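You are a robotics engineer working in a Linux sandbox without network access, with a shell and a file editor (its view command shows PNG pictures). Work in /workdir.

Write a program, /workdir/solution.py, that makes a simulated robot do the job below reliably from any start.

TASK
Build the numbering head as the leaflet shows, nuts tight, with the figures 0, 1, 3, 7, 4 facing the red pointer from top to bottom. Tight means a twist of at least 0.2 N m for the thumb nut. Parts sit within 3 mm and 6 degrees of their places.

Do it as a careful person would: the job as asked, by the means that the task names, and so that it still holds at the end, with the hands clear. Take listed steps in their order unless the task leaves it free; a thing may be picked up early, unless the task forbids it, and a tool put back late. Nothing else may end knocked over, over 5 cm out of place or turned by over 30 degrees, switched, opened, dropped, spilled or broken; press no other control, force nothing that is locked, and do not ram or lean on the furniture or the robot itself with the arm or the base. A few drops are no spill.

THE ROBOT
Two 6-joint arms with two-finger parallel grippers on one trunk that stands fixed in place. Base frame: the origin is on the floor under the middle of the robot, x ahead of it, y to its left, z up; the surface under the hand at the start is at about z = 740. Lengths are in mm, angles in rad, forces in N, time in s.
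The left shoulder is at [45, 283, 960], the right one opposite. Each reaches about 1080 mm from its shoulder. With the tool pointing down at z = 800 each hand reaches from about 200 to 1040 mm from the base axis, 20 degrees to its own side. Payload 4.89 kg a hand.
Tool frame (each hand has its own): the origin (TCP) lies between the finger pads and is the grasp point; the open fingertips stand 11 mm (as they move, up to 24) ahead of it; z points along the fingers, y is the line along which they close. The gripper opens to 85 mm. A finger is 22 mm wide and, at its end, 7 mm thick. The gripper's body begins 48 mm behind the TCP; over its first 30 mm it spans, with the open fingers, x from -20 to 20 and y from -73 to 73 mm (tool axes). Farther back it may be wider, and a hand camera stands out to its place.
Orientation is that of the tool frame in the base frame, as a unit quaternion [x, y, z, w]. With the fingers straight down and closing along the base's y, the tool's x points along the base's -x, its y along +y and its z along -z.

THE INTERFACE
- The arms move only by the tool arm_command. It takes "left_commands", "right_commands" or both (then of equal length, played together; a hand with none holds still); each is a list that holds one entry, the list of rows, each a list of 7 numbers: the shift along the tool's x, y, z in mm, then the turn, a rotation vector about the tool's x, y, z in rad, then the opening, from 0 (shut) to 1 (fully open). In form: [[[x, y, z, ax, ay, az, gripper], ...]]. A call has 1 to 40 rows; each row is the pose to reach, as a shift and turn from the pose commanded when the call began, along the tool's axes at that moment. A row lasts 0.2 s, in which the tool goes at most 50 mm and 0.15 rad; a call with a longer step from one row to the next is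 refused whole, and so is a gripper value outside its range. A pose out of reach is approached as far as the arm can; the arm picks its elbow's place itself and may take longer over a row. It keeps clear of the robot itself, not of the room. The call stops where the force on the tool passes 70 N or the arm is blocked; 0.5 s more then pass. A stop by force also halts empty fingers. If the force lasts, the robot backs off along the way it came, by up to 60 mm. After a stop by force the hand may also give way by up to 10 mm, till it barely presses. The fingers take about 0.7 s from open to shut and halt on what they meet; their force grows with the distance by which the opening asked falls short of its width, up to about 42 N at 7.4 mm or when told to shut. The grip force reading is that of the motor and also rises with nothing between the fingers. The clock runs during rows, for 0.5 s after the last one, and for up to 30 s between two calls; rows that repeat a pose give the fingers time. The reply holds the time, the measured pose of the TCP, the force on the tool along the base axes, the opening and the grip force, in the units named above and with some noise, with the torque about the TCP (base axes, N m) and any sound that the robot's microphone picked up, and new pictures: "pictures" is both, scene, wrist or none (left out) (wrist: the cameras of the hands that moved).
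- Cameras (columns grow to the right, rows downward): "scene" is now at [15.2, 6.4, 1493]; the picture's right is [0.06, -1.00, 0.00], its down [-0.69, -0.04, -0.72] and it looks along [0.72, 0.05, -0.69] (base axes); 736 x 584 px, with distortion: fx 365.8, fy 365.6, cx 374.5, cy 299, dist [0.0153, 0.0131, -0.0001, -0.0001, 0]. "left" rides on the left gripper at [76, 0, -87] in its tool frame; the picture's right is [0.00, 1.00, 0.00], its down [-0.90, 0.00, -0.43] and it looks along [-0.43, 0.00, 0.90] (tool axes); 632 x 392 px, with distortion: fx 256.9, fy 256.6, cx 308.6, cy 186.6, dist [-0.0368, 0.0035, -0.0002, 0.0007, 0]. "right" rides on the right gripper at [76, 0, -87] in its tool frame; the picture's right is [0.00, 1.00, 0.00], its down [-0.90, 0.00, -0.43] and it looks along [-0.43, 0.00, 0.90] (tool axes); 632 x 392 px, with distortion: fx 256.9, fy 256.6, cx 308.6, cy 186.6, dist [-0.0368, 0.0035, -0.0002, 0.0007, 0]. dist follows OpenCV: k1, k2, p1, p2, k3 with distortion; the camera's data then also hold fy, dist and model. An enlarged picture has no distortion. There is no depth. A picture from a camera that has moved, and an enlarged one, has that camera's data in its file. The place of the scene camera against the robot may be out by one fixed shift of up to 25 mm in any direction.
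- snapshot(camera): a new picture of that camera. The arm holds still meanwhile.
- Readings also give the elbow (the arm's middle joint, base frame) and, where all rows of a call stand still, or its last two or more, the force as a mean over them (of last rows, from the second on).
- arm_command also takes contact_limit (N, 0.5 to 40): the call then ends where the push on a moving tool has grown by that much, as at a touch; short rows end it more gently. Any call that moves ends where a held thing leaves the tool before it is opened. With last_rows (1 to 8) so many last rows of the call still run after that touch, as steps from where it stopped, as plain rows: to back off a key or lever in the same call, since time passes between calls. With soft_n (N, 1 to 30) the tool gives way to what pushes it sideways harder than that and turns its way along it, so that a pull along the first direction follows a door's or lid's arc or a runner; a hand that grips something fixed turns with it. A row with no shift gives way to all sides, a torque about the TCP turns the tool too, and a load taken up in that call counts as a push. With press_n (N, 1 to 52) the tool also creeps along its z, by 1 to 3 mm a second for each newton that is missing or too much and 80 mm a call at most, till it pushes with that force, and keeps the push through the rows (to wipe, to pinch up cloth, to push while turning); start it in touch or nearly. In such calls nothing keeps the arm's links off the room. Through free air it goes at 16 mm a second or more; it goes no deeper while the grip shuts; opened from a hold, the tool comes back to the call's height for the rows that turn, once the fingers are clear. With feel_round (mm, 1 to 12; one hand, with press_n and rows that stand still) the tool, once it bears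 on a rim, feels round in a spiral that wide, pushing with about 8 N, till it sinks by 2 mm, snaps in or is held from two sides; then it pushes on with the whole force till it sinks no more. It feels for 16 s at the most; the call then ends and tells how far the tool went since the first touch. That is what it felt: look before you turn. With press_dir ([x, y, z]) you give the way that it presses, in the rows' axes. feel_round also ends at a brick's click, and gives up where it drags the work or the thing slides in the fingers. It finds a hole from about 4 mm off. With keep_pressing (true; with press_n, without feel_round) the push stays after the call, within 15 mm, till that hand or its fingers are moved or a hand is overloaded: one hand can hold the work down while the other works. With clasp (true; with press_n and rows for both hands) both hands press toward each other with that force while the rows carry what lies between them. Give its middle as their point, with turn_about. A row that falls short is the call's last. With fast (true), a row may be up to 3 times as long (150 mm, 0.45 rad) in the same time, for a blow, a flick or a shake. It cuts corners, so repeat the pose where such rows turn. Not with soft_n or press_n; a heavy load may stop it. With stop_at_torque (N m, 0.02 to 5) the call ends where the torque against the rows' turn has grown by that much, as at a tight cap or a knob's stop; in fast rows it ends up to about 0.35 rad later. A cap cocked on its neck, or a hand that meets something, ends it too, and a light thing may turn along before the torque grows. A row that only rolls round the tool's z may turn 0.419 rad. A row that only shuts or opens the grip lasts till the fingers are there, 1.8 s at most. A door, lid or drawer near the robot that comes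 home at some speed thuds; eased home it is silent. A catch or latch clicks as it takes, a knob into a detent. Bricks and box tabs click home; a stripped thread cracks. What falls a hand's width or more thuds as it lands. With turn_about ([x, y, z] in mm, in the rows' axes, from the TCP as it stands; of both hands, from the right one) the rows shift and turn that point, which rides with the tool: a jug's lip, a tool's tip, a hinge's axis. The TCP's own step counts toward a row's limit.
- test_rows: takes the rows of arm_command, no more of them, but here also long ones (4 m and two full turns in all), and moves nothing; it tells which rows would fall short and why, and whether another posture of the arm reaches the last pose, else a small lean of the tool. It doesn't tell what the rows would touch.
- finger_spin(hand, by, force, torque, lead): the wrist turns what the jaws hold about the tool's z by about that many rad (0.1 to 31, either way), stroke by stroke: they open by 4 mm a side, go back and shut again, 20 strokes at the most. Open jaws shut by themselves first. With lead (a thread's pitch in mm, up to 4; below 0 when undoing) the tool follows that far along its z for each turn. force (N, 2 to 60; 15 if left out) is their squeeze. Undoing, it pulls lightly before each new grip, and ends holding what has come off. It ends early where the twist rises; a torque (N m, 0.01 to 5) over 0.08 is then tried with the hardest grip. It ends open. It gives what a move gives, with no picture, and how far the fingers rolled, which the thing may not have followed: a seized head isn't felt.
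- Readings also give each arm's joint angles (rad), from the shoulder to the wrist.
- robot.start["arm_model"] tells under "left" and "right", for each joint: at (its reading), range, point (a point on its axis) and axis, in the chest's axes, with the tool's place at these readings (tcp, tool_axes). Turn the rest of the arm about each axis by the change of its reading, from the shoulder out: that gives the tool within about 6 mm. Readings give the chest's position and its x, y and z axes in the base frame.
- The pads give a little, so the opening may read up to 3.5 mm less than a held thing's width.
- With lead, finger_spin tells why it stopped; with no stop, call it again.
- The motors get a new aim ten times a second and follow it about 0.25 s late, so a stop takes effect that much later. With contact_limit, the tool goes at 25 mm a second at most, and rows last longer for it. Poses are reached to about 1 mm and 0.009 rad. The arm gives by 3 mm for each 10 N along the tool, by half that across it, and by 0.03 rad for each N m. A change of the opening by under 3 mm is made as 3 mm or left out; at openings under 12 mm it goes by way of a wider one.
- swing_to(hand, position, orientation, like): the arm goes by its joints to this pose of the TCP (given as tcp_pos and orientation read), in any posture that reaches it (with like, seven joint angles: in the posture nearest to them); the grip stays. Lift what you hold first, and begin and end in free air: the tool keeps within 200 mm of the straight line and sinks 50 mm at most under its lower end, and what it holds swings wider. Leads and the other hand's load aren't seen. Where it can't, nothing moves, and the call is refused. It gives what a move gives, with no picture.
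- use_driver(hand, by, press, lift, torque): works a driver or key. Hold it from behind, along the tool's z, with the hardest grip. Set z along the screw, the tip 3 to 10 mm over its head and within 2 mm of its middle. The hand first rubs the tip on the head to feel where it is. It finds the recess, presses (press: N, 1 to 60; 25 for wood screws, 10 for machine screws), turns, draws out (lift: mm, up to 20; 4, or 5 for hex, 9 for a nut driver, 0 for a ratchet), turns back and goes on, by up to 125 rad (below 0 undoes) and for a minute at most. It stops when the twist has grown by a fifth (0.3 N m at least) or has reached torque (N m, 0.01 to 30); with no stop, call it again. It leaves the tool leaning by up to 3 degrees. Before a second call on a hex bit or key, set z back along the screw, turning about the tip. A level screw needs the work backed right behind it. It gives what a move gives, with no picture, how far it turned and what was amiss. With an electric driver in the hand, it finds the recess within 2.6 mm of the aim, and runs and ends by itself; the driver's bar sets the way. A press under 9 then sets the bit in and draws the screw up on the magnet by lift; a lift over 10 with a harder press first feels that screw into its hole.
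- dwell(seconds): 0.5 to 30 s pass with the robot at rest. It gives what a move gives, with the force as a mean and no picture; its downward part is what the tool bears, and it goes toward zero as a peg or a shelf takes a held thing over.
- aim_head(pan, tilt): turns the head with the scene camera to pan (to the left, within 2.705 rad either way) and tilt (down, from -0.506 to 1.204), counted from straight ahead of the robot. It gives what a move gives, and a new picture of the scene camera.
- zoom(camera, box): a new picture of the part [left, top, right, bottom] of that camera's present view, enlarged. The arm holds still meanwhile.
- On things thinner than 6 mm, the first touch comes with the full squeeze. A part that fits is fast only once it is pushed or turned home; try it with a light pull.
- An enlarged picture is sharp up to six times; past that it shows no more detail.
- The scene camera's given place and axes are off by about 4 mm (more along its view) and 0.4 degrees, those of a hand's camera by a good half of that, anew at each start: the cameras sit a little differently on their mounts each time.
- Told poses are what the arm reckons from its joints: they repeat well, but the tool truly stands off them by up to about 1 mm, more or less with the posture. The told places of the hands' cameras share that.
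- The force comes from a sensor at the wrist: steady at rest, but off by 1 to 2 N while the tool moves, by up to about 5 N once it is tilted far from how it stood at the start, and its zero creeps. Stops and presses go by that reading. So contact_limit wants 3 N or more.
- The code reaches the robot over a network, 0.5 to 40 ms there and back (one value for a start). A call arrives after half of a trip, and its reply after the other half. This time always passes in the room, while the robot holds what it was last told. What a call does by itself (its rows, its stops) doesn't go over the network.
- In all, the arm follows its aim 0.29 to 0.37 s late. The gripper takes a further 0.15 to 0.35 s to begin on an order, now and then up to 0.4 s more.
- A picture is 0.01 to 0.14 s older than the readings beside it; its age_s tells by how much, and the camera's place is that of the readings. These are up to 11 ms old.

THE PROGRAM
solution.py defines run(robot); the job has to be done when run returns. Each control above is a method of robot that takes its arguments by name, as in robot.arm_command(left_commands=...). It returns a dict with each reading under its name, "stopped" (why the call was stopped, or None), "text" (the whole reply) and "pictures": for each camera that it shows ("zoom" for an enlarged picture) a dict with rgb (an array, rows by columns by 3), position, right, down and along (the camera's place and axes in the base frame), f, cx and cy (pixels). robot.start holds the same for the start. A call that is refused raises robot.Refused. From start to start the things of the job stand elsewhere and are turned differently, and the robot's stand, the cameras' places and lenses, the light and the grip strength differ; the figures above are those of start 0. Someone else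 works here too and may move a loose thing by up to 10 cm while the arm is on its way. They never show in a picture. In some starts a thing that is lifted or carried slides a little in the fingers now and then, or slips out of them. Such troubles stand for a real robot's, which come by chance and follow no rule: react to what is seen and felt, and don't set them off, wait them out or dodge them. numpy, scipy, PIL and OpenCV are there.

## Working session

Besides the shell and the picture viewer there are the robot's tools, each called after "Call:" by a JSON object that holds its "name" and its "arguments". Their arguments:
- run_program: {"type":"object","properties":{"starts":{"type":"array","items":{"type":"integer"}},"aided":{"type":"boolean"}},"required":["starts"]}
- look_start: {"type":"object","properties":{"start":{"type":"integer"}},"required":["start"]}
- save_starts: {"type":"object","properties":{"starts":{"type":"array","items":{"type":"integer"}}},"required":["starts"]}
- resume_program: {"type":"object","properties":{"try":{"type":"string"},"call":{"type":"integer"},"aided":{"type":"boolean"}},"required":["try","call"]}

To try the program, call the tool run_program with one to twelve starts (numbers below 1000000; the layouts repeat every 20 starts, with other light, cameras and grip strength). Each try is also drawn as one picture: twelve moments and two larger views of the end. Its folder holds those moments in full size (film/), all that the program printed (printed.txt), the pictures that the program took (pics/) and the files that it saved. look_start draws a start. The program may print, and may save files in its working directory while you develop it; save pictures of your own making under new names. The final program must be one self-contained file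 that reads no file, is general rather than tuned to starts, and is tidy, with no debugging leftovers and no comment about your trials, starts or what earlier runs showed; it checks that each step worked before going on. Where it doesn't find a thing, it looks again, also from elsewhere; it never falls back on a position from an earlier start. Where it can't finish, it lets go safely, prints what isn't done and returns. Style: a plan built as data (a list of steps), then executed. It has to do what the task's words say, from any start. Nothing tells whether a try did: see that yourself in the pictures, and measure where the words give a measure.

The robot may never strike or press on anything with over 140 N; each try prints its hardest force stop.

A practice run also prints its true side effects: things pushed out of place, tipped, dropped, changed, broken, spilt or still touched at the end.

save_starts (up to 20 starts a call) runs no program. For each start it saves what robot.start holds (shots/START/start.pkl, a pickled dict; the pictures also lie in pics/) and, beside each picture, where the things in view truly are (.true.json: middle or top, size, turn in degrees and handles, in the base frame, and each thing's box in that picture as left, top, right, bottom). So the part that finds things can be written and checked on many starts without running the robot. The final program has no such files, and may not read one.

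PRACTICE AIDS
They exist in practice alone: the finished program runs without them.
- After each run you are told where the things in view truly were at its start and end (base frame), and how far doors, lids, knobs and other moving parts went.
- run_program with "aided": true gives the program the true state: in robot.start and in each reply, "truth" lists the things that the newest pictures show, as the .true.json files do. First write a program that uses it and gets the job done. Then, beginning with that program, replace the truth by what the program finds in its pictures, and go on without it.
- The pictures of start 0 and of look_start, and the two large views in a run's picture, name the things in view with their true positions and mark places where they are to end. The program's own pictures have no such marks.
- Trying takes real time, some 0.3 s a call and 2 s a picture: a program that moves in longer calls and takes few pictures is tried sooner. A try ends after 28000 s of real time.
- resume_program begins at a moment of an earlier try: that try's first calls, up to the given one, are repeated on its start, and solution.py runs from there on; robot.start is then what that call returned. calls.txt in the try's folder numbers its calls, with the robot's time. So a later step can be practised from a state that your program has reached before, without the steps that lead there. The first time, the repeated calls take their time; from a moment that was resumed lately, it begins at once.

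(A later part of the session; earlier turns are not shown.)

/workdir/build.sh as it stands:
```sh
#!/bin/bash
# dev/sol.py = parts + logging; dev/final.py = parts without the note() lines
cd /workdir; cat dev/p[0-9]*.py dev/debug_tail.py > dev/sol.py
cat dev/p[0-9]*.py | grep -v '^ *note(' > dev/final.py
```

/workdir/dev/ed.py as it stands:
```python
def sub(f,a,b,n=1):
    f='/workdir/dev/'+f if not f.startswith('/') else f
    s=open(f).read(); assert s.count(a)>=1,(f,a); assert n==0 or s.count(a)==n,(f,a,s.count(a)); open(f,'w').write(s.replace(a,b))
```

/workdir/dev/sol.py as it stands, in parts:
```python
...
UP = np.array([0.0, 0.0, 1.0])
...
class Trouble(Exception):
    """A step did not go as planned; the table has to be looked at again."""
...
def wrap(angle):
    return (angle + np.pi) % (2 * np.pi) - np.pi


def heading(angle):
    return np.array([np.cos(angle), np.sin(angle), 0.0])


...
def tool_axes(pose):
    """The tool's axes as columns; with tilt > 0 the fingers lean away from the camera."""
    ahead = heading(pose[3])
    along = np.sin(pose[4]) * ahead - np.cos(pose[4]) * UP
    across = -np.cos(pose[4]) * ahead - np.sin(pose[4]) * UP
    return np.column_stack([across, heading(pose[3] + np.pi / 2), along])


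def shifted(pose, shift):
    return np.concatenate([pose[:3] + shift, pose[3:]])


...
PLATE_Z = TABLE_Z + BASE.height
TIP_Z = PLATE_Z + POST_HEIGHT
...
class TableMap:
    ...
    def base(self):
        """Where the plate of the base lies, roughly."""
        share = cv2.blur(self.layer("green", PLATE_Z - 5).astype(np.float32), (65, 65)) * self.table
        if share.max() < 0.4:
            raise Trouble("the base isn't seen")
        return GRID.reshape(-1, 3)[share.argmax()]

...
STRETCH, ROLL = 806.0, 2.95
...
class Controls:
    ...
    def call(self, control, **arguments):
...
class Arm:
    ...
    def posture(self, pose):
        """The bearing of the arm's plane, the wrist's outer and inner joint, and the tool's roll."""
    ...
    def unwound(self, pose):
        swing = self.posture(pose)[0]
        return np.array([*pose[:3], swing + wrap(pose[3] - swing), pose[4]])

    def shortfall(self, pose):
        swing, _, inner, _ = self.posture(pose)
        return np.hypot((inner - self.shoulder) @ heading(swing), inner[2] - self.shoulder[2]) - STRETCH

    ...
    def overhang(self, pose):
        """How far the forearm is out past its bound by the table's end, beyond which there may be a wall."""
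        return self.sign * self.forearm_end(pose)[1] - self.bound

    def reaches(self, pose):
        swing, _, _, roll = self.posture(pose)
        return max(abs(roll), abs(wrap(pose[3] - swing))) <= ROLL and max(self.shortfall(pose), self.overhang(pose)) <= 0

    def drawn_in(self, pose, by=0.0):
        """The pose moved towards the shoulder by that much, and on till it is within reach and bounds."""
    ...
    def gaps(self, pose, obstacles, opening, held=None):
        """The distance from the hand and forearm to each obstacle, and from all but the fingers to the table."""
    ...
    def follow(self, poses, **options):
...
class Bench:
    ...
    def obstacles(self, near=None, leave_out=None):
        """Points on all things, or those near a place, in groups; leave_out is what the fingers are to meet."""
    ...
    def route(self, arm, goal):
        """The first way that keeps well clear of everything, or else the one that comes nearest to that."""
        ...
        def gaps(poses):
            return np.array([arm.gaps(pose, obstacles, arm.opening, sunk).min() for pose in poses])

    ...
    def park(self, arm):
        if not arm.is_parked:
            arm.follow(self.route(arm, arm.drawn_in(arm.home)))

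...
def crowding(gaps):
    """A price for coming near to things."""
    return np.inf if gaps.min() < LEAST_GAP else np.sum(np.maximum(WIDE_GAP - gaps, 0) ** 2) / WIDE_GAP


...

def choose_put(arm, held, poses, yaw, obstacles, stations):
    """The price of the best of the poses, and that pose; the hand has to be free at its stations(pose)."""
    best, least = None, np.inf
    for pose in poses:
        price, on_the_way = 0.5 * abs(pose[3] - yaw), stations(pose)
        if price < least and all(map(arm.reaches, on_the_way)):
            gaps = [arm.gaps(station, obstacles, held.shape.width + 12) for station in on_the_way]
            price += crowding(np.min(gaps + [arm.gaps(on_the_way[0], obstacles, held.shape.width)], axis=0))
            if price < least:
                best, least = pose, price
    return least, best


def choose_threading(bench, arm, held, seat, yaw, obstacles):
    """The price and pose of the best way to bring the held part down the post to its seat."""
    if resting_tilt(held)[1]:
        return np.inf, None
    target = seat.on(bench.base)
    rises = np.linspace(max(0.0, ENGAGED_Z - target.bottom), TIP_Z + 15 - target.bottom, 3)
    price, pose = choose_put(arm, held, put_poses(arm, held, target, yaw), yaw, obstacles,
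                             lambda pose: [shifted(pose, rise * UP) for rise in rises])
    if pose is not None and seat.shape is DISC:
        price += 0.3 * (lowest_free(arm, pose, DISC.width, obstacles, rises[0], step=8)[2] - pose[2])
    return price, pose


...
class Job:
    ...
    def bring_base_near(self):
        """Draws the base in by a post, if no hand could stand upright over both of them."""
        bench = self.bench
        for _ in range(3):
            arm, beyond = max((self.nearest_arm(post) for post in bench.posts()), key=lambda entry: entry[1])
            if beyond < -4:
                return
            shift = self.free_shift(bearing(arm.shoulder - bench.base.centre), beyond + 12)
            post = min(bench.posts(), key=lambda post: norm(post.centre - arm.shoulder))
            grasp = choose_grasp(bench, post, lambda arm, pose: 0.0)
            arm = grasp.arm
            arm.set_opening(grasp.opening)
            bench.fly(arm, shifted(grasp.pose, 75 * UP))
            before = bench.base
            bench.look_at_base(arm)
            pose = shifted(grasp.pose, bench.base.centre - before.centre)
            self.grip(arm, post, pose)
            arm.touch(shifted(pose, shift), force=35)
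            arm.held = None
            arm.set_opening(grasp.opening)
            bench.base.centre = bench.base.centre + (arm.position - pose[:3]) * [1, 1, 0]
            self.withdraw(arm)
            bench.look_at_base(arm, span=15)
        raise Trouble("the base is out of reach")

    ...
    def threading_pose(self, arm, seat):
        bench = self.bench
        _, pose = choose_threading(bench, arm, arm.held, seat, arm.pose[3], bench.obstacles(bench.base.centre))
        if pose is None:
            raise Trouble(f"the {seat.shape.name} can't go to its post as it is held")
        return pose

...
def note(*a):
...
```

Call:
{"name": "run_program", "arguments": {"starts": [29,20,14,41,42,46,47,49,50,51]}}

```text
start 29: the program ran to its end; ended at 1070 s after 414 calls; force stops 0; side effects: none; picture: runs/020_start29/film.png
truly, at the start (base frame, mm): numbering head base middle [698.0, 75.0, 805.0], turned 95.0 degrees; spacer ring middle [769.0, -140.0, 758.0], turned -88.0 degrees; figure disc middle [906.0, 135.0, 746.0], turned 107.0 degrees; spacer ring middle [829.0, -139.0, 758.0], turned -88.0 degrees; figure disc middle [671.0, 205.0, 746.0], turned 147.0 degrees; spacer ring middle [889.0, -137.0, 758.0], turned -88.0 degrees; figure disc middle [738.0, 306.0, 746.0], turned -10.0 degrees; spacer ring middle [949.0, -135.0, 758.0], turned -88.0 degrees; figure disc middle [797.0, 183.0, 746.0], turned 108.0 degrees; spacer ring middle [1009.0, -133.0, 758.0], turned -88.0 degrees; figure disc middle [791.0, 550.0, 746.0], turned 127.0 degrees; distance sleeve middle [857.0, -34.0, 795.0], turned -98.0 degrees; top cheek middle [755.0, -27.0, 744.0], turned 92.0 degrees; thumb nut middle [784.0, -318.0, 747.0], turned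 25.0 degrees; thumb nut middle [674.0, -268.0, 747.0], turned 68.0 degrees; spacer board middle [889.0, -137.0, 748.0], turned -88.0 degrees
truly, at the end (base frame, mm): numbering head base middle [698.0, 75.0, 805.0], turned 95.0 degrees; spacer ring middle [712.0, 76.0, 760.0], turned -91.0 degrees; figure disc middle [712.0, 77.0, 823.0], turned 59.0 degrees; spacer ring middle [712.0, 76.0, 778.0], turned -88.0 degrees; figure disc middle [712.0, 76.0, 841.0], turned 95.0 degrees; spacer ring middle [711.0, 77.0, 796.0], turned -86.0 degrees; figure disc middle [712.0, 76.0, 769.0], turned -49.0 degrees; figure disc middle [712.0, 77.0, 805.0], turned -14.0 degrees; figure disc middle [712.0, 76.0, 787.0], turned -157.0 degrees; distance sleeve middle [658.0, 72.0, 803.0], turned -104.0 degrees; top cheek middle [685.0, 74.0, 851.0], turned 95.0 degrees; thumb nut middle [712.0, 76.0, 862.0], turned -132.0 degrees; thumb nut middle [658.0, 72.0, 863.0], turned 55.0 degrees
put on the disc with figure 4: the figure disc slipped out of the fingers
put on the top cheek: the top cheek can't go to its post as it is held
put on the front nut: the thumb nut slipped out of the fingers
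The numbering head is built and both nuts are tight.

start 20: the program ran to its end; ended at 956 s after 358 calls; force stops 0; side effects: none; picture: runs/020_start20/film.png
truly, at the start (base frame, mm): numbering head base middle [748.0, -120.0, 805.0], turned -82.0 degrees; spacer ring middle [819.0, -249.0, 758.0], turned -87.0 degrees; figure disc middle [658.0, 210.0, 746.0], turned 67.0 degrees; spacer ring middle [879.0, -246.0, 758.0], turned -87.0 degrees; figure disc middle [772.0, 165.0, 746.0], turned 72.0 degrees; spacer ring middle [939.0, -243.0, 758.0], turned -87.0 degrees; figure disc middle [659.0, 300.0, 746.0], turned -170.0 degrees; spacer ring middle [999.0, -239.0, 758.0], turned -87.0 degrees; figure disc middle [718.0, 32.0, 746.0], turned -57.0 degrees; spacer ring middle [1059.0, -236.0, 758.0], turned -87.0 degrees; figure disc middle [699.0, 493.0, 746.0], turned -139.0 degrees; distance sleeve middle [863.0, -26.0, 795.0], turned -98.0 degrees; top cheek middle [638.0, 104.0, 744.0], turned 155.0 degrees; thumb nut middle [654.0, -322.0, 747.0], turned -171.0 degrees; thumb nut middle [703.0, -353.0, 747.0], turned -111.0 degrees
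truly, at the end (base frame, mm): numbering head base middle [748.0, -120.0, 805.0], turned -82.0 degrees; spacer ring middle [734.0, -121.0, 760.0], turned -88.0 degrees; figure disc middle [735.0, -121.0, 769.0], turned 134.0 degrees; spacer ring middle [734.0, -121.0, 778.0], turned -93.0 degrees; figure disc middle [734.0, -121.0, 841.0], turned -82.0 degrees; figure disc middle [735.0, -121.0, 787.0], turned 27.0 degrees; figure disc middle [735.0, -122.0, 823.0], turned -118.0 degrees; figure disc middle [735.0, -121.0, 805.0], turned 170.0 degrees; distance sleeve middle [787.0, -114.0, 803.0], turned -108.0 degrees; top cheek middle [761.0, -117.0, 851.0], turned 98.0 degrees; thumb nut middle [734.0, -121.0, 862.0], turned 41.0 degrees; thumb nut middle [788.0, -114.0, 863.0], turned -125.0 degrees
put on the rear nut: the thumb nut slipped out of the fingers
The numbering head is built and both nuts are tight.

start 14: the program ran to its end; ended at 949 s after 363 calls; force stops 0; side effects: none; picture: runs/020_start14/film.png
truly, at the start (base frame, mm): numbering head base middle [741.0, 33.0, 805.0], turned 122.0 degrees; spacer ring middle [806.0, -134.0, 758.0], turned -91.0 degrees; figure disc middle [667.0, 213.0, 746.0], turned 42.0 degrees; spacer ring middle [866.0, -135.0, 758.0], turned -91.0 degrees; figure disc middle [698.0, 296.0, 746.0], turned 29.0 degrees; spacer ring middle [926.0, -136.0, 758.0], turned -91.0 degrees; figure disc middle [864.0, 227.0, 746.0], turned -25.0 degrees; spacer ring middle [985.0, -137.0, 758.0], turned -91.0 degrees; figure disc middle [778.0, 249.0, 746.0], turned -171.0 degrees; spacer ring middle [1045.0, -138.0, 758.0], turned -91.0 degrees; figure disc middle [685.0, 599.0,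 746.0], turned -45.0 degrees; distance sleeve middle [885.0, -14.0, 795.0], turned -95.0 degrees; top cheek middle [843.0, -282.0, 744.0], turned 21.0 degrees; thumb nut middle [902.0, 64.0, 747.0], turned -23.0 degrees; thumb nut middle [599.0, -59.0, 747.0], turned 4.0 degrees
truly, at the end (base frame, mm): numbering head base middle [741.0, 33.0, 805.0], turned 122.0 degrees; spacer ring middle [753.0, 40.0, 760.0], turned -97.0 degrees; figure disc middle [753.0, 40.0, 769.0], turned -23.0 degrees; figure disc middle [753.0, 40.0, 805.0], turned 14.0 degrees; figure disc middle [753.0, 40.0, 823.0], turned 86.0 degrees; figure disc middle [753.0, 41.0, 841.0], turned 122.0 degrees; figure disc middle [753.0, 40.0, 787.0], turned -129.0 degrees; distance sleeve middle [707.0, 12.0, 803.0], turned -93.0 degrees; top cheek middle [730.0, 25.0, 851.0], turned 122.0 degrees; thumb nut middle [753.0, 40.0, 862.0], turned -44.0 degrees; thumb nut middle [707.0, 12.0, 863.0], turned 11.0 degrees
put on the disc with figure 1: the figure disc slipped out of the fingers
put on the disc with figure 0: the figure disc isn't where it was
The numbering head is built and both nuts are tight.

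start 41: the program ran to its end; ended at 1017 s after 386 calls; force stops 0; side effects: none; picture: runs/020_start41/film.png
truly, at the start (base frame, mm): numbering head base middle [850.0, -42.0, 805.0], turned -100.0 degrees; spacer ring middle [717.0, -270.0, 758.0], turned -91.0 degrees; figure disc middle [844.0, 90.0, 746.0], turned -28.0 degrees; spacer ring middle [777.0, -271.0, 758.0], turned -91.0 degrees; figure disc middle [727.0, 260.0, 746.0], turned 82.0 degrees; spacer ring middle [837.0, -272.0, 758.0], turned -91.0 degrees; figure disc middle [901.0, 213.0, 746.0], turned 34.0 degrees; spacer ring middle [897.0, -273.0, 758.0], turned -91.0 degrees; figure disc middle [879.0, 300.0, 746.0], turned -143.0 degrees; spacer ring middle [957.0, -274.0, 758.0], turned -91.0 degrees; figure disc middle [844.0, 411.0, 746.0], turned 117.0 degrees; distance sleeve middle [921.0, -158.0, 795.0], turned -96.0 degrees; top cheek middle [819.0, -153.0, 744.0], turned 96.0 degrees; thumb nut middle [1038.0, -416.0, 747.0], turned -56.0 degrees; thumb nut middle [1026.0, -294.0, 747.0], turned -4.0 degrees; spacer board middle [837.0, -272.0, 748.0], turned -91.0 degrees
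truly, at the end (base frame, mm): numbering head base middle [827.0, -54.0, 805.0], turned -93.0 degrees; spacer ring middle [813.0, -54.0, 760.0], turned -66.0 degrees; figure disc middle [813.0, -54.0, 805.0], turned 160.0 degrees; spacer ring middle [813.0, -54.0, 778.0], turned -92.0 degrees; figure disc middle [813.0, -54.0, 769.0], turned 123.0 degrees; spacer ring middle [813.0, -54.0, 796.0], turned -110.0 degrees; figure disc middle [813.0, -54.0, 841.0], turned -92.0 degrees; figure disc middle [813.0, -54.0, 823.0], turned -128.0 degrees; figure disc middle [813.0, -54.0, 787.0], turned 15.0 degrees; distance sleeve middle [867.0, -56.0, 803.0], turned -111.0 degrees; top cheek middle [839.0, -55.0, 851.0], turned 86.0 degrees; thumb nut middle [813.0, -54.0, 862.0], turned 36.0 degrees; thumb nut middle [867.0, -56.0, 863.0], turned -22.0 degrees
put on the front nut: the thumb nut slipped out of the fingers
put on the front nut: the thumb nut slipped out of the fingers
The numbering head is built and both nuts are tight.

start 42: the program ran to its end; ended at 1009 s after 405 calls; force stops 0; side effects: none; picture: runs/020_start42/film.png
truly, at the start (base frame, mm): numbering head base middle [823.0, -78.0, 805.0], turned -30.0 degrees; spacer ring middle [686.0, -350.0, 758.0], turned -85.0 degrees; figure disc middle [781.0, 153.0, 746.0], turned -11.0 degrees; spacer ring middle [745.0, -344.0, 758.0], turned -85.0 degrees; figure disc middle [736.0, 231.0, 746.0], turned -178.0 degrees; spacer ring middle [805.0, -338.0, 758.0], turned -85.0 degrees; figure disc middle [662.0, -16.0, 746.0], turned -122.0 degrees; spacer ring middle [865.0, -333.0, 758.0], turned -85.0 degrees; figure disc middle [922.0, 231.0, 746.0], turned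 163.0 degrees; spacer ring middle [925.0, -327.0, 758.0], turned -85.0 degrees; figure disc middle [811.0, 336.0, 746.0], turned -50.0 degrees; distance sleeve middle [865.0, -220.0, 795.0], turned -99.0 degrees; top cheek middle [659.0, -125.0, 744.0], turned 29.0 degrees; thumb nut middle [785.0, -214.0, 747.0], turned 47.0 degrees; thumb nut middle [782.0, -504.0, 747.0], turned 35.0 degrees; spacer board middle [805.0, -338.0, 748.0], turned -85.0 degrees
truly, at the end (base frame, mm): numbering head base middle [823.0, -78.0, 805.0], turned -30.0 degrees; spacer ring middle [816.0, -90.0, 760.0], turned -69.0 degrees; figure disc middle [816.0, -90.0, 823.0], turned -66.0 degrees; spacer ring middle [816.0, -90.0, 778.0], turned -60.0 degrees; figure disc middle [816.0, -90.0, 787.0], turned 78.0 degrees; spacer ring middle [817.0, -90.0, 796.0], turned -62.0 degrees; figure disc middle [816.0, -90.0, 769.0], turned -173.0 degrees; spacer ring middle [816.0, -90.0, 814.0], turned -62.0 degrees; figure disc middle [816.0, -90.0, 841.0], turned -30.0 degrees; spacer ring middle [816.0, -90.0, 832.0], turned -61.0 degrees; figure disc middle [816.0, -90.0, 805.0], turned -137.0 degrees; distance sleeve middle [843.0, -43.0, 803.0], turned -117.0 degrees; top cheek middle [830.0, -66.0, 851.0], turned -29.0 degrees; thumb nut middle [843.0, -43.0, 863.0], turned 31.0 degrees; thumb nut middle [816.0, -90.0, 862.0], turned -3.0 degrees
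put on the disc with figure 3: the figure disc slipped out of the fingers
put on the disc with figure 3: the figure disc slipped out of the fingers
put on the disc with figure 1: the figure disc slipped out of the fingers
put on the rear nut: the thumb nut isn't where it was
The numbering head is built and both nuts are tight.

start 46: the program ran to its end; ended at 915 s after 359 calls; force stops 0; side effects: none; picture: runs/020_start46/film.png
truly, at the start (base frame, mm): numbering head base middle [760.0, -130.0, 805.0], turned 99.0 degrees; spacer ring middle [698.0, -271.0, 758.0], turned -89.0 degrees; figure disc middle [869.0, 34.0, 746.0], turned -90.0 degrees; spacer ring middle [758.0, -270.0, 758.0], turned -89.0 degrees; figure disc middle [785.0, 143.0, 746.0], turned -56.0 degrees; spacer ring middle [818.0, -270.0, 758.0], turned -89.0 degrees; figure disc middle [864.0, 282.0, 746.0], turned 116.0 degrees; spacer ring middle [878.0, -269.0, 758.0], turned -89.0 degrees; figure disc middle [711.0, 313.0, 746.0], turned -112.0 degrees; spacer ring middle [938.0, -268.0, 758.0], turned -89.0 degrees; figure disc middle [1016.0, 323.0, 746.0], turned -51.0 degrees; distance sleeve middle [878.0, -101.0, 795.0], turned -94.0 degrees; top cheek middle [769.0, 7.0, 744.0], turned -99.0 degrees; thumb nut middle [640.0, -340.0, 747.0], turned 74.0 degrees; thumb nut middle [801.0, -372.0, 747.0], turned 91.0 degrees; spacer board middle [818.0, -270.0, 748.0], turned -89.0 degrees
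truly, at the end (base frame, mm): numbering head base middle [760.0, -130.0, 805.0], turned 99.0 degrees; spacer ring middle [773.0, -128.0, 760.0], turned -91.0 degrees; figure disc middle [774.0, -128.0, 823.0], turned 64.0 degrees; spacer ring middle [773.0, -128.0, 778.0], turned -92.0 degrees; figure disc middle [774.0, -128.0, 787.0], turned -151.0 degrees; spacer ring middle [774.0, -128.0, 796.0], turned -90.0 degrees; figure disc middle [773.0, -128.0, 805.0], turned -9.0 degrees; spacer ring middle [773.0, -128.0, 814.0], turned -90.0 degrees; figure disc middle [773.0, -128.0, 769.0], turned -45.0 degrees; figure disc middle [773.0, -128.0, 841.0], turned 99.0 degrees; distance sleeve middle [720.0, -137.0, 803.0], turned -94.0 degrees; top cheek middle [746.0, -132.0, 851.0], turned -81.0 degrees; thumb nut middle [720.0, -136.0, 863.0], turned 59.0 degrees; thumb nut middle [773.0, -128.0, 862.0], turned 51.0 degrees
put on the disc with figure 3: the figure disc can't go to its post as it is held
The numbering head is built and both nuts are tight.

start 47: the program ran to its end; ended at 942 s after 364 calls; force stops 0; side effects: none; picture: runs/020_start47/film.png
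truly, at the start (base frame, mm): numbering head base middle [821.0, 110.0, 805.0], turned -21.0 degrees; spacer ring middle [774.0, -212.0, 758.0], turned -84.0 degrees; figure disc middle [742.0, 400.0, 746.0], turned 162.0 degrees; spacer ring middle [833.0, -206.0, 758.0], turned -84.0 degrees; figure disc middle [874.0, 404.0, 746.0], turned -93.0 degrees; spacer ring middle [893.0, -200.0, 758.0], turned -84.0 degrees; figure disc middle [812.0, 523.0, 746.0], turned -117.0 degrees; spacer ring middle [953.0, -194.0, 758.0], turned -84.0 degrees; figure disc middle [854.0, 261.0, 746.0], turned -42.0 degrees; spacer ring middle [1012.0, -188.0, 758.0], turned -84.0 degrees; figure disc middle [668.0, 149.0, 746.0], turned 152.0 degrees; distance sleeve middle [874.0, -13.0, 795.0], turned -89.0 degrees; top cheek middle [786.0, -33.0, 744.0], turned 61.0 degrees; thumb nut middle [890.0, -342.0, 747.0], turned 27.0 degrees; thumb nut middle [805.0, -122.0, 747.0], turned 5.0 degrees; spacer board middle [893.0, -200.0, 748.0], turned -84.0 degrees
truly, at the end (base frame, mm): numbering head base middle [820.0, 112.0, 805.0], turned -19.0 degrees; spacer ring middle [816.0, 99.0, 760.0], turned -71.0 degrees; figure disc middle [816.0, 99.0, 787.0], turned 90.0 degrees; spacer ring middle [816.0, 99.0, 778.0], turned -61.0 degrees; figure disc middle [815.0, 99.0, 841.0], turned -19.0 degrees; spacer ring middle [815.0, 99.0, 796.0], turned -50.0 degrees; figure disc middle [815.0, 99.0, 805.0], turned -127.0 degrees; figure disc middle [815.0, 99.0, 823.0], turned -55.0 degrees; figure disc middle [816.0, 99.0, 769.0], turned -163.0 degrees; distance sleeve middle [832.0, 149.0, 803.0], turned -75.0 degrees; top cheek middle [825.0, 124.0, 851.0], turned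 -19.0 degrees; thumb nut middle [815.0, 99.0, 862.0], turned -24.0 degrees; thumb nut middle [833.0, 150.0, 863.0], turned -9.0 degrees
put on the disc with figure 0: the figure disc slipped out of the fingers
put on the top cheek: the top cheek slipped out of the fingers
The numbering head is built and both nuts are tight.

start 49: the program ran to its end; ended at 929 s after 344 calls; force stops 0; side effects: none; picture: runs/020_start49/film.png
truly, at the start (base frame, mm): numbering head base middle [698.0, 75.0, 805.0], turned 95.0 degrees; spacer ring middle [769.0, -140.0, 758.0], turned -88.0 degrees; figure disc middle [906.0, 135.0, 746.0], turned 107.0 degrees; spacer ring middle [829.0, -139.0, 758.0], turned -88.0 degrees; figure disc middle [671.0, 205.0, 746.0], turned 147.0 degrees; spacer ring middle [889.0, -137.0, 758.0], turned -88.0 degrees; figure disc middle [738.0, 306.0, 746.0], turned -10.0 degrees; spacer ring middle [949.0, -135.0, 758.0], turned -88.0 degrees; figure disc middle [797.0, 183.0, 746.0], turned 108.0 degrees; spacer ring middle [1009.0, -133.0, 758.0], turned -88.0 degrees; figure disc middle [791.0, 550.0, 746.0], turned 127.0 degrees; distance sleeve middle [857.0, -34.0, 795.0], turned -98.0 degrees; top cheek middle [755.0, -27.0, 744.0], turned 92.0 degrees; thumb nut middle [784.0, -318.0, 747.0], turned 25.0 degrees; thumb nut middle [674.0, -268.0, 747.0], turned 68.0 degrees; peg stand middle [857.0, -34.0, 755.0], turned -98.0 degrees
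truly, at the end (base frame, mm): numbering head base middle [698.0, 75.0, 805.0], turned 95.0 degrees; spacer ring middle [711.0, 76.0, 760.0], turned -75.0 degrees; figure disc middle [712.0, 77.0, 841.0], turned 94.0 degrees; spacer ring middle [712.0, 76.0, 778.0], turned -88.0 degrees; figure disc middle [712.0, 77.0, 769.0], turned -49.0 degrees; spacer ring middle [712.0, 76.0, 796.0], turned -87.0 degrees; figure disc middle [712.0, 76.0, 787.0], turned -158.0 degrees; figure disc middle [712.0, 77.0, 823.0], turned 59.0 degrees; figure disc middle [712.0, 76.0, 805.0], turned -13.0 degrees; distance sleeve middle [659.0, 72.0, 803.0], turned -98.0 degrees; top cheek middle [684.0, 75.0, 851.0], turned 95.0 degrees; thumb nut middle [712.0, 76.0, 862.0], turned -35.0 degrees; thumb nut middle [658.0, 72.0, 863.0], turned 63.0 degrees
put on the disc with figure 4: the figure disc isn't where it was
The numbering head is built and both nuts are tight.

start 50: the program ran to its end; ended at 1080 s after 420 calls; force stops 0; side effects: none; picture: runs/020_start50/film.png
truly, at the start (base frame, mm): numbering head base middle [733.0, 27.0, 805.0], turned 90.0 degrees; spacer ring middle [749.0, -223.0, 758.0], turned -79.0 degrees; figure disc middle [793.0, 284.0, 746.0], turned 57.0 degrees; spacer ring middle [808.0, -211.0, 758.0], turned -79.0 degrees; figure disc middle [861.0, 409.0, 746.0], turned 25.0 degrees; spacer ring middle [867.0, -200.0, 758.0], turned -79.0 degrees; figure disc middle [953.0, 411.0, 746.0], turned -75.0 degrees; spacer ring middle [925.0, -188.0, 758.0], turned -79.0 degrees; figure disc middle [878.0, 492.0, 746.0], turned -84.0 degrees; spacer ring middle [984.0, -177.0, 758.0], turned -79.0 degrees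; figure disc middle [717.0, 189.0, 746.0], turned 119.0 degrees; distance sleeve middle [895.0, -25.0, 795.0], turned -79.0 degrees; top cheek middle [868.0, 192.0, 744.0], turned 41.0 degrees; thumb nut middle [1027.0, -306.0, 747.0], turned 50.0 degrees; thumb nut middle [719.0, -86.0, 747.0], turned -155.0 degrees
truly, at the end (base frame, mm): numbering head base middle [733.0, 27.0, 805.0], turned 89.0 degrees; spacer ring middle [747.0, 27.0, 760.0], turned -80.0 degrees; figure disc middle [747.0, 27.0, 787.0], turned -162.0 degrees; spacer ring middle [747.0, 27.0, 778.0], turned -80.0 degrees; figure disc middle [746.0, 27.0, 805.0], turned -18.0 degrees; spacer ring middle [747.0, 27.0, 796.0], turned -102.0 degrees; figure disc middle [747.0, 27.0, 841.0], turned 90.0 degrees; spacer ring middle [746.0, 27.0, 814.0], turned -79.0 degrees; figure disc middle [747.0, 28.0, 823.0], turned 54.0 degrees; spacer ring middle [746.0, 27.0, 832.0], turned -79.0 degrees; figure disc middle [747.0, 27.0, 769.0], turned -55.0 degrees; distance sleeve middle [693.0, 27.0, 803.0], turned -69.0 degrees; top cheek middle [720.0, 28.0, 851.0], turned 90.0 degrees; thumb nut middle [747.0, 27.0, 862.0], turned -120.0 degrees; thumb nut middle [693.0, 28.0, 863.0], turned -152.0 degrees
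put on the top cheek: the top cheek slipped out of the fingers
put on the front nut: the thumb nut slipped out of the fingers
put on the front nut: the thumb nut can't go to its post as it is held
The numbering head is built and both nuts are tight.

start 51: the program ran to its end; ended at 997 s after 380 calls; force stops 0; side effects: none; picture: runs/020_start51/film.png
truly, at the start (base frame, mm): numbering head base middle [804.0, 45.0, 805.0], turned 88.0 degrees; spacer ring middle [770.0, -184.0, 758.0], turned -90.0 degrees; figure disc middle [721.0, 401.0, 746.0], turned -49.0 degrees; spacer ring middle [830.0, -185.0, 758.0], turned -90.0 degrees; figure disc middle [766.0, 178.0, 746.0], turned 105.0 degrees; spacer ring middle [890.0, -185.0, 758.0], turned -90.0 degrees; figure disc middle [917.0, 189.0, 746.0], turned 80.0 degrees; spacer ring middle [950.0, -185.0, 758.0], turned -90.0 degrees; figure disc middle [836.0, 259.0, 746.0], turned 150.0 degrees; spacer ring middle [1010.0, -186.0, 758.0], turned -90.0 degrees; figure disc middle [836.0, 450.0, 746.0], turned -97.0 degrees; distance sleeve middle [921.0, -34.0, 795.0], turned -82.0 degrees; top cheek middle [891.0, -117.0, 744.0], turned 92.0 degrees; thumb nut middle [734.0, -107.0, 747.0], turned -142.0 degrees; thumb nut middle [1026.0, -366.0, 747.0], turned 33.0 degrees; spacer board middle [890.0, -185.0, 748.0], turned -90.0 degrees
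truly, at the end (base frame, mm): numbering head base middle [803.0, 46.0, 805.0], turned 88.0 degrees; spacer ring middle [817.0, 46.0, 760.0], turned -58.0 degrees; figure disc middle [816.0, 45.0, 769.0], turned -55.0 degrees; spacer ring middle [816.0, 45.0, 778.0], turned -100.0 degrees; figure disc middle [817.0, 46.0, 787.0], turned -163.0 degrees; spacer ring middle [817.0, 46.0, 796.0], turned -89.0 degrees; figure disc middle [817.0, 45.0, 823.0], turned 53.0 degrees; spacer ring middle [817.0, 46.0, 814.0], turned -89.0 degrees; figure disc middle [817.0, 46.0, 841.0], turned 89.0 degrees; figure disc middle [817.0, 46.0, 805.0], turned -19.0 degrees; distance sleeve middle [762.0, 47.0, 803.0], turned -83.0 degrees; top cheek middle [790.0, 46.0, 851.0], turned 89.0 degrees; thumb nut middle [763.0, 47.0, 863.0], turned -156.0 degrees; thumb nut middle [817.0, 46.0, 862.0], turned -8.0 degrees
put on the disc with figure 1: the figure disc slipped out of the fingers
The numbering head is built and both nuts are tight.
```

```bash
cd /workdir && ls runs/020_start29 | grep -v "fit_\|view_"; for r in 020_start29 020_start46 020_start50 018_start33 018_start29; do grep -B6 -A3 "can't go" runs/$r/log.txt | grep -v " survey \| part " | cut -c1-200; echo; done
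```

```text
calls.txt
film
film.png
log.txt
pics
printed.txt
solution.py
264 t487 grasp right [753.23 -26.52 765.33   0.03   0.  ] 44 True
267 t492 grasp right [755.1  -25.7  765.33   0.03   0.  ] 44 True
269 t494 grasp right [755.33 -25.95 765.33   0.03   0.  ] 44 True
271 t497 grip [-0.13  0.15 -0.73] 25.90 [0.2, -0.3, 0.6]
272 t498 TROUBLE the top cheek can't go to its post as it is held
272 t498 rest [689.88 228.   765.56   0.04   0.  ]
283 t518 base base[697.35  75.47 749.34] y4.3 a[ 0.1 -0.4] 0.79

124 t235 read 0.7875744 0.32121843 0.46473035
124 t235 grasp left [865.13 282.02 764.6    0.14   0.16] 64.80 True
126 t239 grip [ 0.37 -0.12  0.8 ] 46.80 [-1.1, -0.2, 1.4]
130 t248 base base[ 759.76 -130.4   748.96] y9.3 a[0.  0.1] 0.84
131 t248 held disc[ 4.13  0.01 18.28] y161.8 a[-8.8  0. ] 0.90 disc[ 4.3   0.   18.46] y162.0 a[-8.7  0.1]
131 t248 TROUBLE the figure disc can't go to its post as it is held
131 t248 rest [713.42 130.85 765.2   -2.03   0.15]
140 t263 base base[ 759.21 -130.27  749.1 ] y9.4 a[ 0.  -0.1] 0.85

362 t827 grasp right [ 726.51 -101.55  769.84   -0.41    0.79] 44 True
364 t836 grasp right [ 727.18 -101.75  769.81   -0.42    0.79] 44 True
366 t841 grip [ 0.12 -0.15  0.39] 23.80 [0.4, 1.4, 0.7]
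369 t848 base base[732.23  27.46 748.78] y-0.7 a[ 0.1 -0.1] 0.88
370 t848 held nut[ 4.13  0.03 21.49] y-178.1 a[41.7 -0.2] 0.72 nut[ 4.17  0.   21.73] y-178.0 a[41.1 -0.1]
370 t848 TROUBLE the thumb nut can't go to its post as it is held
370 t848 rest [ 744.5  -125.29  766.23   -1.21   -0.81]
380 t862 base base[732.6   27.35 749.1 ] y-0.5 a[-0.  -0.2] 0.76

240 t438 grasp right [828.01 -76.33 765.33  -1.27   0.  ] 44 True
242 t440 grasp right [828.02 -76.21 765.33  -1.27   0.  ] 44 True
244 t442 grip [-0.42  0.21 -0.23] 25.80 [-0.1, -0.2, 0.4]
248 t450 base base[816.99  72.75 748.9 ] y18.4 a[-0.  0.] 0.89
249 t450 held cheek[-0.5   0.   22.52] y-0.1 a[ 0.6 -0.1] 0.74 cheek[-0.36  0.   22.31] y-0.0 a[ 0.1 -0.1]
249 t450 TROUBLE the top cheek can't go to its post as it is held
249 t450 rest [713.76 -36.08 766.54   0.32  -0.01]
259 t464 base base[820.9   71.8  748.71] y18.6 a[0.1 0.1] 0.66

50 t96 read 0.8132164 0.31589866 0.31086934
50 t96 grasp left [667.55 207.3  765.53  -0.59   0.63] 64.80 True
52 t102 grip [ 0.15 -0.4  -0.43] 46.60 [-1.3, -0.5, -0.3]
56 t111 base base[698.36  74.75 748.99] y4.5 a[-0.2  0.2] 0.74
57 t111 held disc[ 7.75  0.02 17.3 ] y89.9 a[-33.9   0. ] 0.91 disc[ 7.49  0.   17.23] y89.9 a[-33.7  -0. ]
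57 t111 TROUBLE the figure disc can't go to its post as it is held
57 t111 rest [ 665.7  -111.96  765.75    1.49    0.63]
67 t126 base base[696.37  76.02 749.53] y4.2 a[ 0.1 -0.1] 0.61
```

```bash
cd /workdir && for r in runs/020_*; do grep -B4 "TROUBLE.*slipped" $r/log.txt | grep -v " part " | cut -c1-150 | grep "grip\|stopped\|held\|over\|SOUND"; done; grep -h "held sleeve" runs/020_*/log.txt | cut -c1-140
```

```text
168 t322 grip [0.18 0.78 0.46] 46.70 [0.0, 0.9, -0.3]
170 t326 stopped arm_command stopped in row 6 (left hand): the held thing left the tool; the comman
262 t459 grip [-0.36 -0.19 -0.23] 23.70 [0.4, -0.1, 0.7]
264 t462 stopped arm_command stopped in row 7 (right hand): the held thing left the tool; the comma
51 t117 grip [-0.13  0.3   0.27] 46.60 [-1.3, -0.6, 2.5]
53 t121 stopped arm_command stopped in row 8 (left hand): the held thing left the tool; the comman
351 t787 grip [ 0.51 -0.48  0.34] 25.50 [0.1, -0.4, 1.0]
353 t790 stopped arm_command stopped in row 5 (right hand): the held thing left the tool; the comma
314 t739 grip [-0.08  0.73  0.03] 25.30 [-0.4, 0.6, -0.3]
315 t740 stopped arm_command stopped in row 3 (right hand): the held thing left the tool; the comma
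338 t778 grip [-0.    0.27 -0.37] 24.00 [-0.4, 0.3, -0.3]
340 t783 stopped arm_command stopped in row 12 (right hand): the held thing left the tool; the comm
123 t238 grip [-0.22 -0.49 -0.6 ] 46.80 [0.4, 0.4, -0.1]
125 t242 stopped arm_command stopped in row 9 (right hand): the held thing left the tool; the comma
147 t277 grip [-0.64  0.65  0.1 ] 46.80 [0.5, 0.0, 0.1]
149 t281 stopped arm_command stopped in row 7 (right hand): the held thing left the tool; the comma
211 t392 grip [ 0.08 -0.47 -0.5 ] 46.80 [-1.5, -0.5, 0.5]
213 t395 stopped arm_command stopped in row 7 (left hand): the held thing left the tool; the comman
203 t385 grip [0.31 0.35 0.16] 46.80 [-0.1, 0.1, 0.2]
205 t389 stopped arm_command stopped in row 12 (left hand): the held thing left the tool; the comma
265 t472 grip [-0.88 -0.14  0.07] 26.00 [0.3, -0.1, 0.2]
267 t474 stopped arm_command stopped in row 4 (left hand): the held thing left the tool; the comman
250 t465 grip [ 0.01 -0.26  0.47] 25.90 [-0.7, -1.4, 1.2]
252 t469 stopped arm_command stopped in row 8 (left hand): the held thing left the tool; the comman
330 t740 grip [ 0.03 -0.17 -0.17] 25.20 [-0.4, 0.2, 1.0]
332 t745 stopped arm_command stopped in row 15 (right hand): the held thing left the tool; the comm
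195 t372 grip [ 0.19  0.13 -0.54] 46.80 [-0.2, -0.2, 0.4]
196 t374 stopped arm_command stopped in row 3 (left hand): the held thing left the tool; the comman
273 t494 held sleeve[-4.72  0.01 33.66] y75.4 a[8.8 0. ] 0.78 sleeve[-4.24  0.   33.24] y75.4 a[8.7 0. ]
227 t404 held sleeve[-0.39  0.1  62.92] y179.7 a[-0.3 -0.1] 0.80 sleeve[ 0.41  0.   34.44] y179.7 a[0.2 0.1]
254 t468 held sleeve[-0.25 -0.01 34.22] y179.6 a[-0.2 -0.4] 0.59 sleeve[ 0.1   0.   34.13] y179.6 a[-0.1  0. ]
246 t467 held sleeve[ 2.23  0.18 35.39] y-179.6 a[-8.  -0.4] 0.78 sleeve[ 4.97  0.   33.65] y-179.9 a[-9.   0.1]
297 t531 held sleeve[ 0.1   0.35 34.53] y-180.0 a[ 0.2 -0.1] 0.76 sleeve[ 0.41  0.   34.24] y-180.0 a[-0.  -0.2]
270 t471 held sleeve[-0.23 -0.13 34.05] y179.7 a[-0.5  0.2] 0.85 sleeve[ 0.04  0.   34.05] y179.6 a[-0.5  0.4]
249 t450 held sleeve[ 6.2   0.01 33.47] y119.8 a[-8.7  0.3] 0.74 sleeve[ 5.51  0.   33.34] y119.9 a[-9.2  0.1]
250 t461 held sleeve[-0.1  -0.05 34.75] y179.8 a[-0.1  0. ] 0.82 sleeve[ 0.39  0.   34.52] y179.8 a[0. 0.]
232 t435 held sleeve[-9.66  0.04 32.58] y-46.3 a[17.4 -0.2] 0.68 sleeve[-9.46  0.   32.73] y-46.3 a[17.5 -0.2]
279 t507 held sleeve[ 9.08 -0.07 32.4 ] y148.4 a[-17.9   0.1] 0.81 sleeve[ 9.36  0.   32.18] y148.7 a[-17.8  -0.3]
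```

```bash
cd /workdir && cat > /tmp/e.py <<'E'
import sys; sys.path.insert(0,'/workdir/dev')
from ed import sub
f='/workdir/dev/p6_arm.py'
sub(f,'''    def reaches(self, pose):
        swing, _, _, roll = self.posture(pose)
        return max(abs(roll), abs(wrap(pose[3] - swing))) <= ROLL and max(self.shortfall(pose), self.overhang(pose)) <= 0
''','''    def reaches(self, pose, leeway=0.0):
        swing, _, _, roll = self.posture(pose)
        return (max(abs(roll), abs(wrap(pose[3] - swing))) <= ROLL + 0.04 * leeway
                and max(self.shortfall(pose), self.overhang(pose)) <= 3 * leeway)
''')
f='/workdir/dev/p8_plan.py'
sub(f,"def choose_put(arm, held, poses, yaw, obstacles, stations):","def choose_put(arm, held, poses, yaw, obstacles, stations, leeway=0.0):")
sub(f,"all(map(arm.reaches, on_the_way)):","all(arm.reaches(station, leeway) for station in on_the_way):")
sub(f,"            price += crowding(np.min(gaps + [arm.gaps(on_the_way[0], obstacles, held.shape.width)], axis=0))\n","            price += crowding(np.min(gaps + [arm.gaps(on_the_way[0], obstacles, held.shape.width)], axis=0) + leeway)\n")
sub(f,"def choose_threading(bench, arm, held, seat, yaw, obstacles):","def choose_threading(bench, arm, held, seat, yaw, obstacles, leeway=0.0):")
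sub(f,"lambda pose: [shifted(pose, rise * UP) for rise in rises])","lambda pose: [shifted(pose, rise * UP) for rise in rises], leeway)")
f='/workdir/dev/p9_job.py'
sub(f,'''        bench = self.bench
        _, pose = choose_threading(bench, arm, arm.held, seat, arm.pose[3], bench.obstacles(bench.base.centre))
''','''        obstacles = self.bench.obstacles(self.bench.base.centre)
        _, pose = choose_threading(self.bench, arm, arm.held, seat, arm.pose[3], obstacles, leeway=1.3)
''')
E
python3 /tmp/e.py && ./build.sh && cat > dev/drop_tail.py <<'E'


# ---- fault injection: lets go of parts in mid-carry
_rng = np.random.RandomState()
_left = {}
_thread0 = Job.thread
def _thread(self, arm, seat):
    if _left.setdefault(seat, DROPS.get(seat.shape.name, 0)) > 0:
        _left[seat] -= 1
        bench = self.bench
        pose = self.threading_pose(arm, seat)
        goal = shifted(pose, (TIP_Z - PLATE_Z - seat.level + 25 + seat.shape.slide) * UP + 30 * heading(pose[3]))
        for other in bench.arms:
            if other is not arm: bench.park(other)
        path = bench.route(arm, arm.drawn_in(arm.unwound(goal)))
        k = _rng.randint(int(FROM * len(path)), len(path))
        if k > 3: arm.follow(path[:k - 3])
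        poses = path[max(0, k - 3):k + 5]; first = min(k, 2) if k > 3 else max(0, k - 1)
        position, axes = arm.position, arm.axes
        rows = [[float(v) for v in (*((p[:3] - position) @ axes), *Rotation.from_matrix(axes.T @ tool_axes(p)).as_rotvec(), 0 if i < first else (seat.shape.width + 5) / 85)] for i, p in enumerate(poses + [poses[-1]] * 2)]
        note('DROP', seat.shape.name, k, len(path), path[k])
        bench.controls.call('arm_command', **{arm.side + '_commands': [rows]})
        arm.asked_opening = seat.shape.width + 5; arm.held = None
        raise Trouble('let go on purpose')
    _thread0(self, arm, seat)
Job.thread = _thread
_plan0 = make_plan
def make_plan():
    return [s for i, s in enumerate(_plan0()) if KEEP is None or i in KEEP]
E
(cat dev/sol.py; echo 'DROPS={"spacer ring":1,"figure disc":1,"distance sleeve":1,"top cheek":1,"thumb nut":1}; FROM=0.0; KEEP=None'; cat dev/drop_tail.py) > solution.py; python3 -c "import solution; print([(i,s.words) for i,s in enumerate(solution.make_plan())])"; rm -f log.txt
```

```text
[(0, 'find the base and the parts'), (1, 'bring the base within reach'), (2, 'put on the ring under figure 4'), (3, 'put on the disc with figure 4'), (4, 'put on the ring under figure 7'), (5, 'put on the disc with figure 7'), (6, 'put on the ring under figure 3'), (7, 'put on the disc with figure 3'), (8, 'put on the ring under figure 1'), (9, 'put on the disc with figure 1'), (10, 'put on the ring under figure 0'), (11, 'put on the disc with figure 0'), (12, 'put on the sleeve'), (13, 'check the top disc'), (14, 'put on the top cheek'), (15, 'put on the rear nut'), (16, 'tighten the rear nut'), (17, 'put on the front nut'), (18, 'tighten the front nut'), (19, 'take the hands away')]
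```

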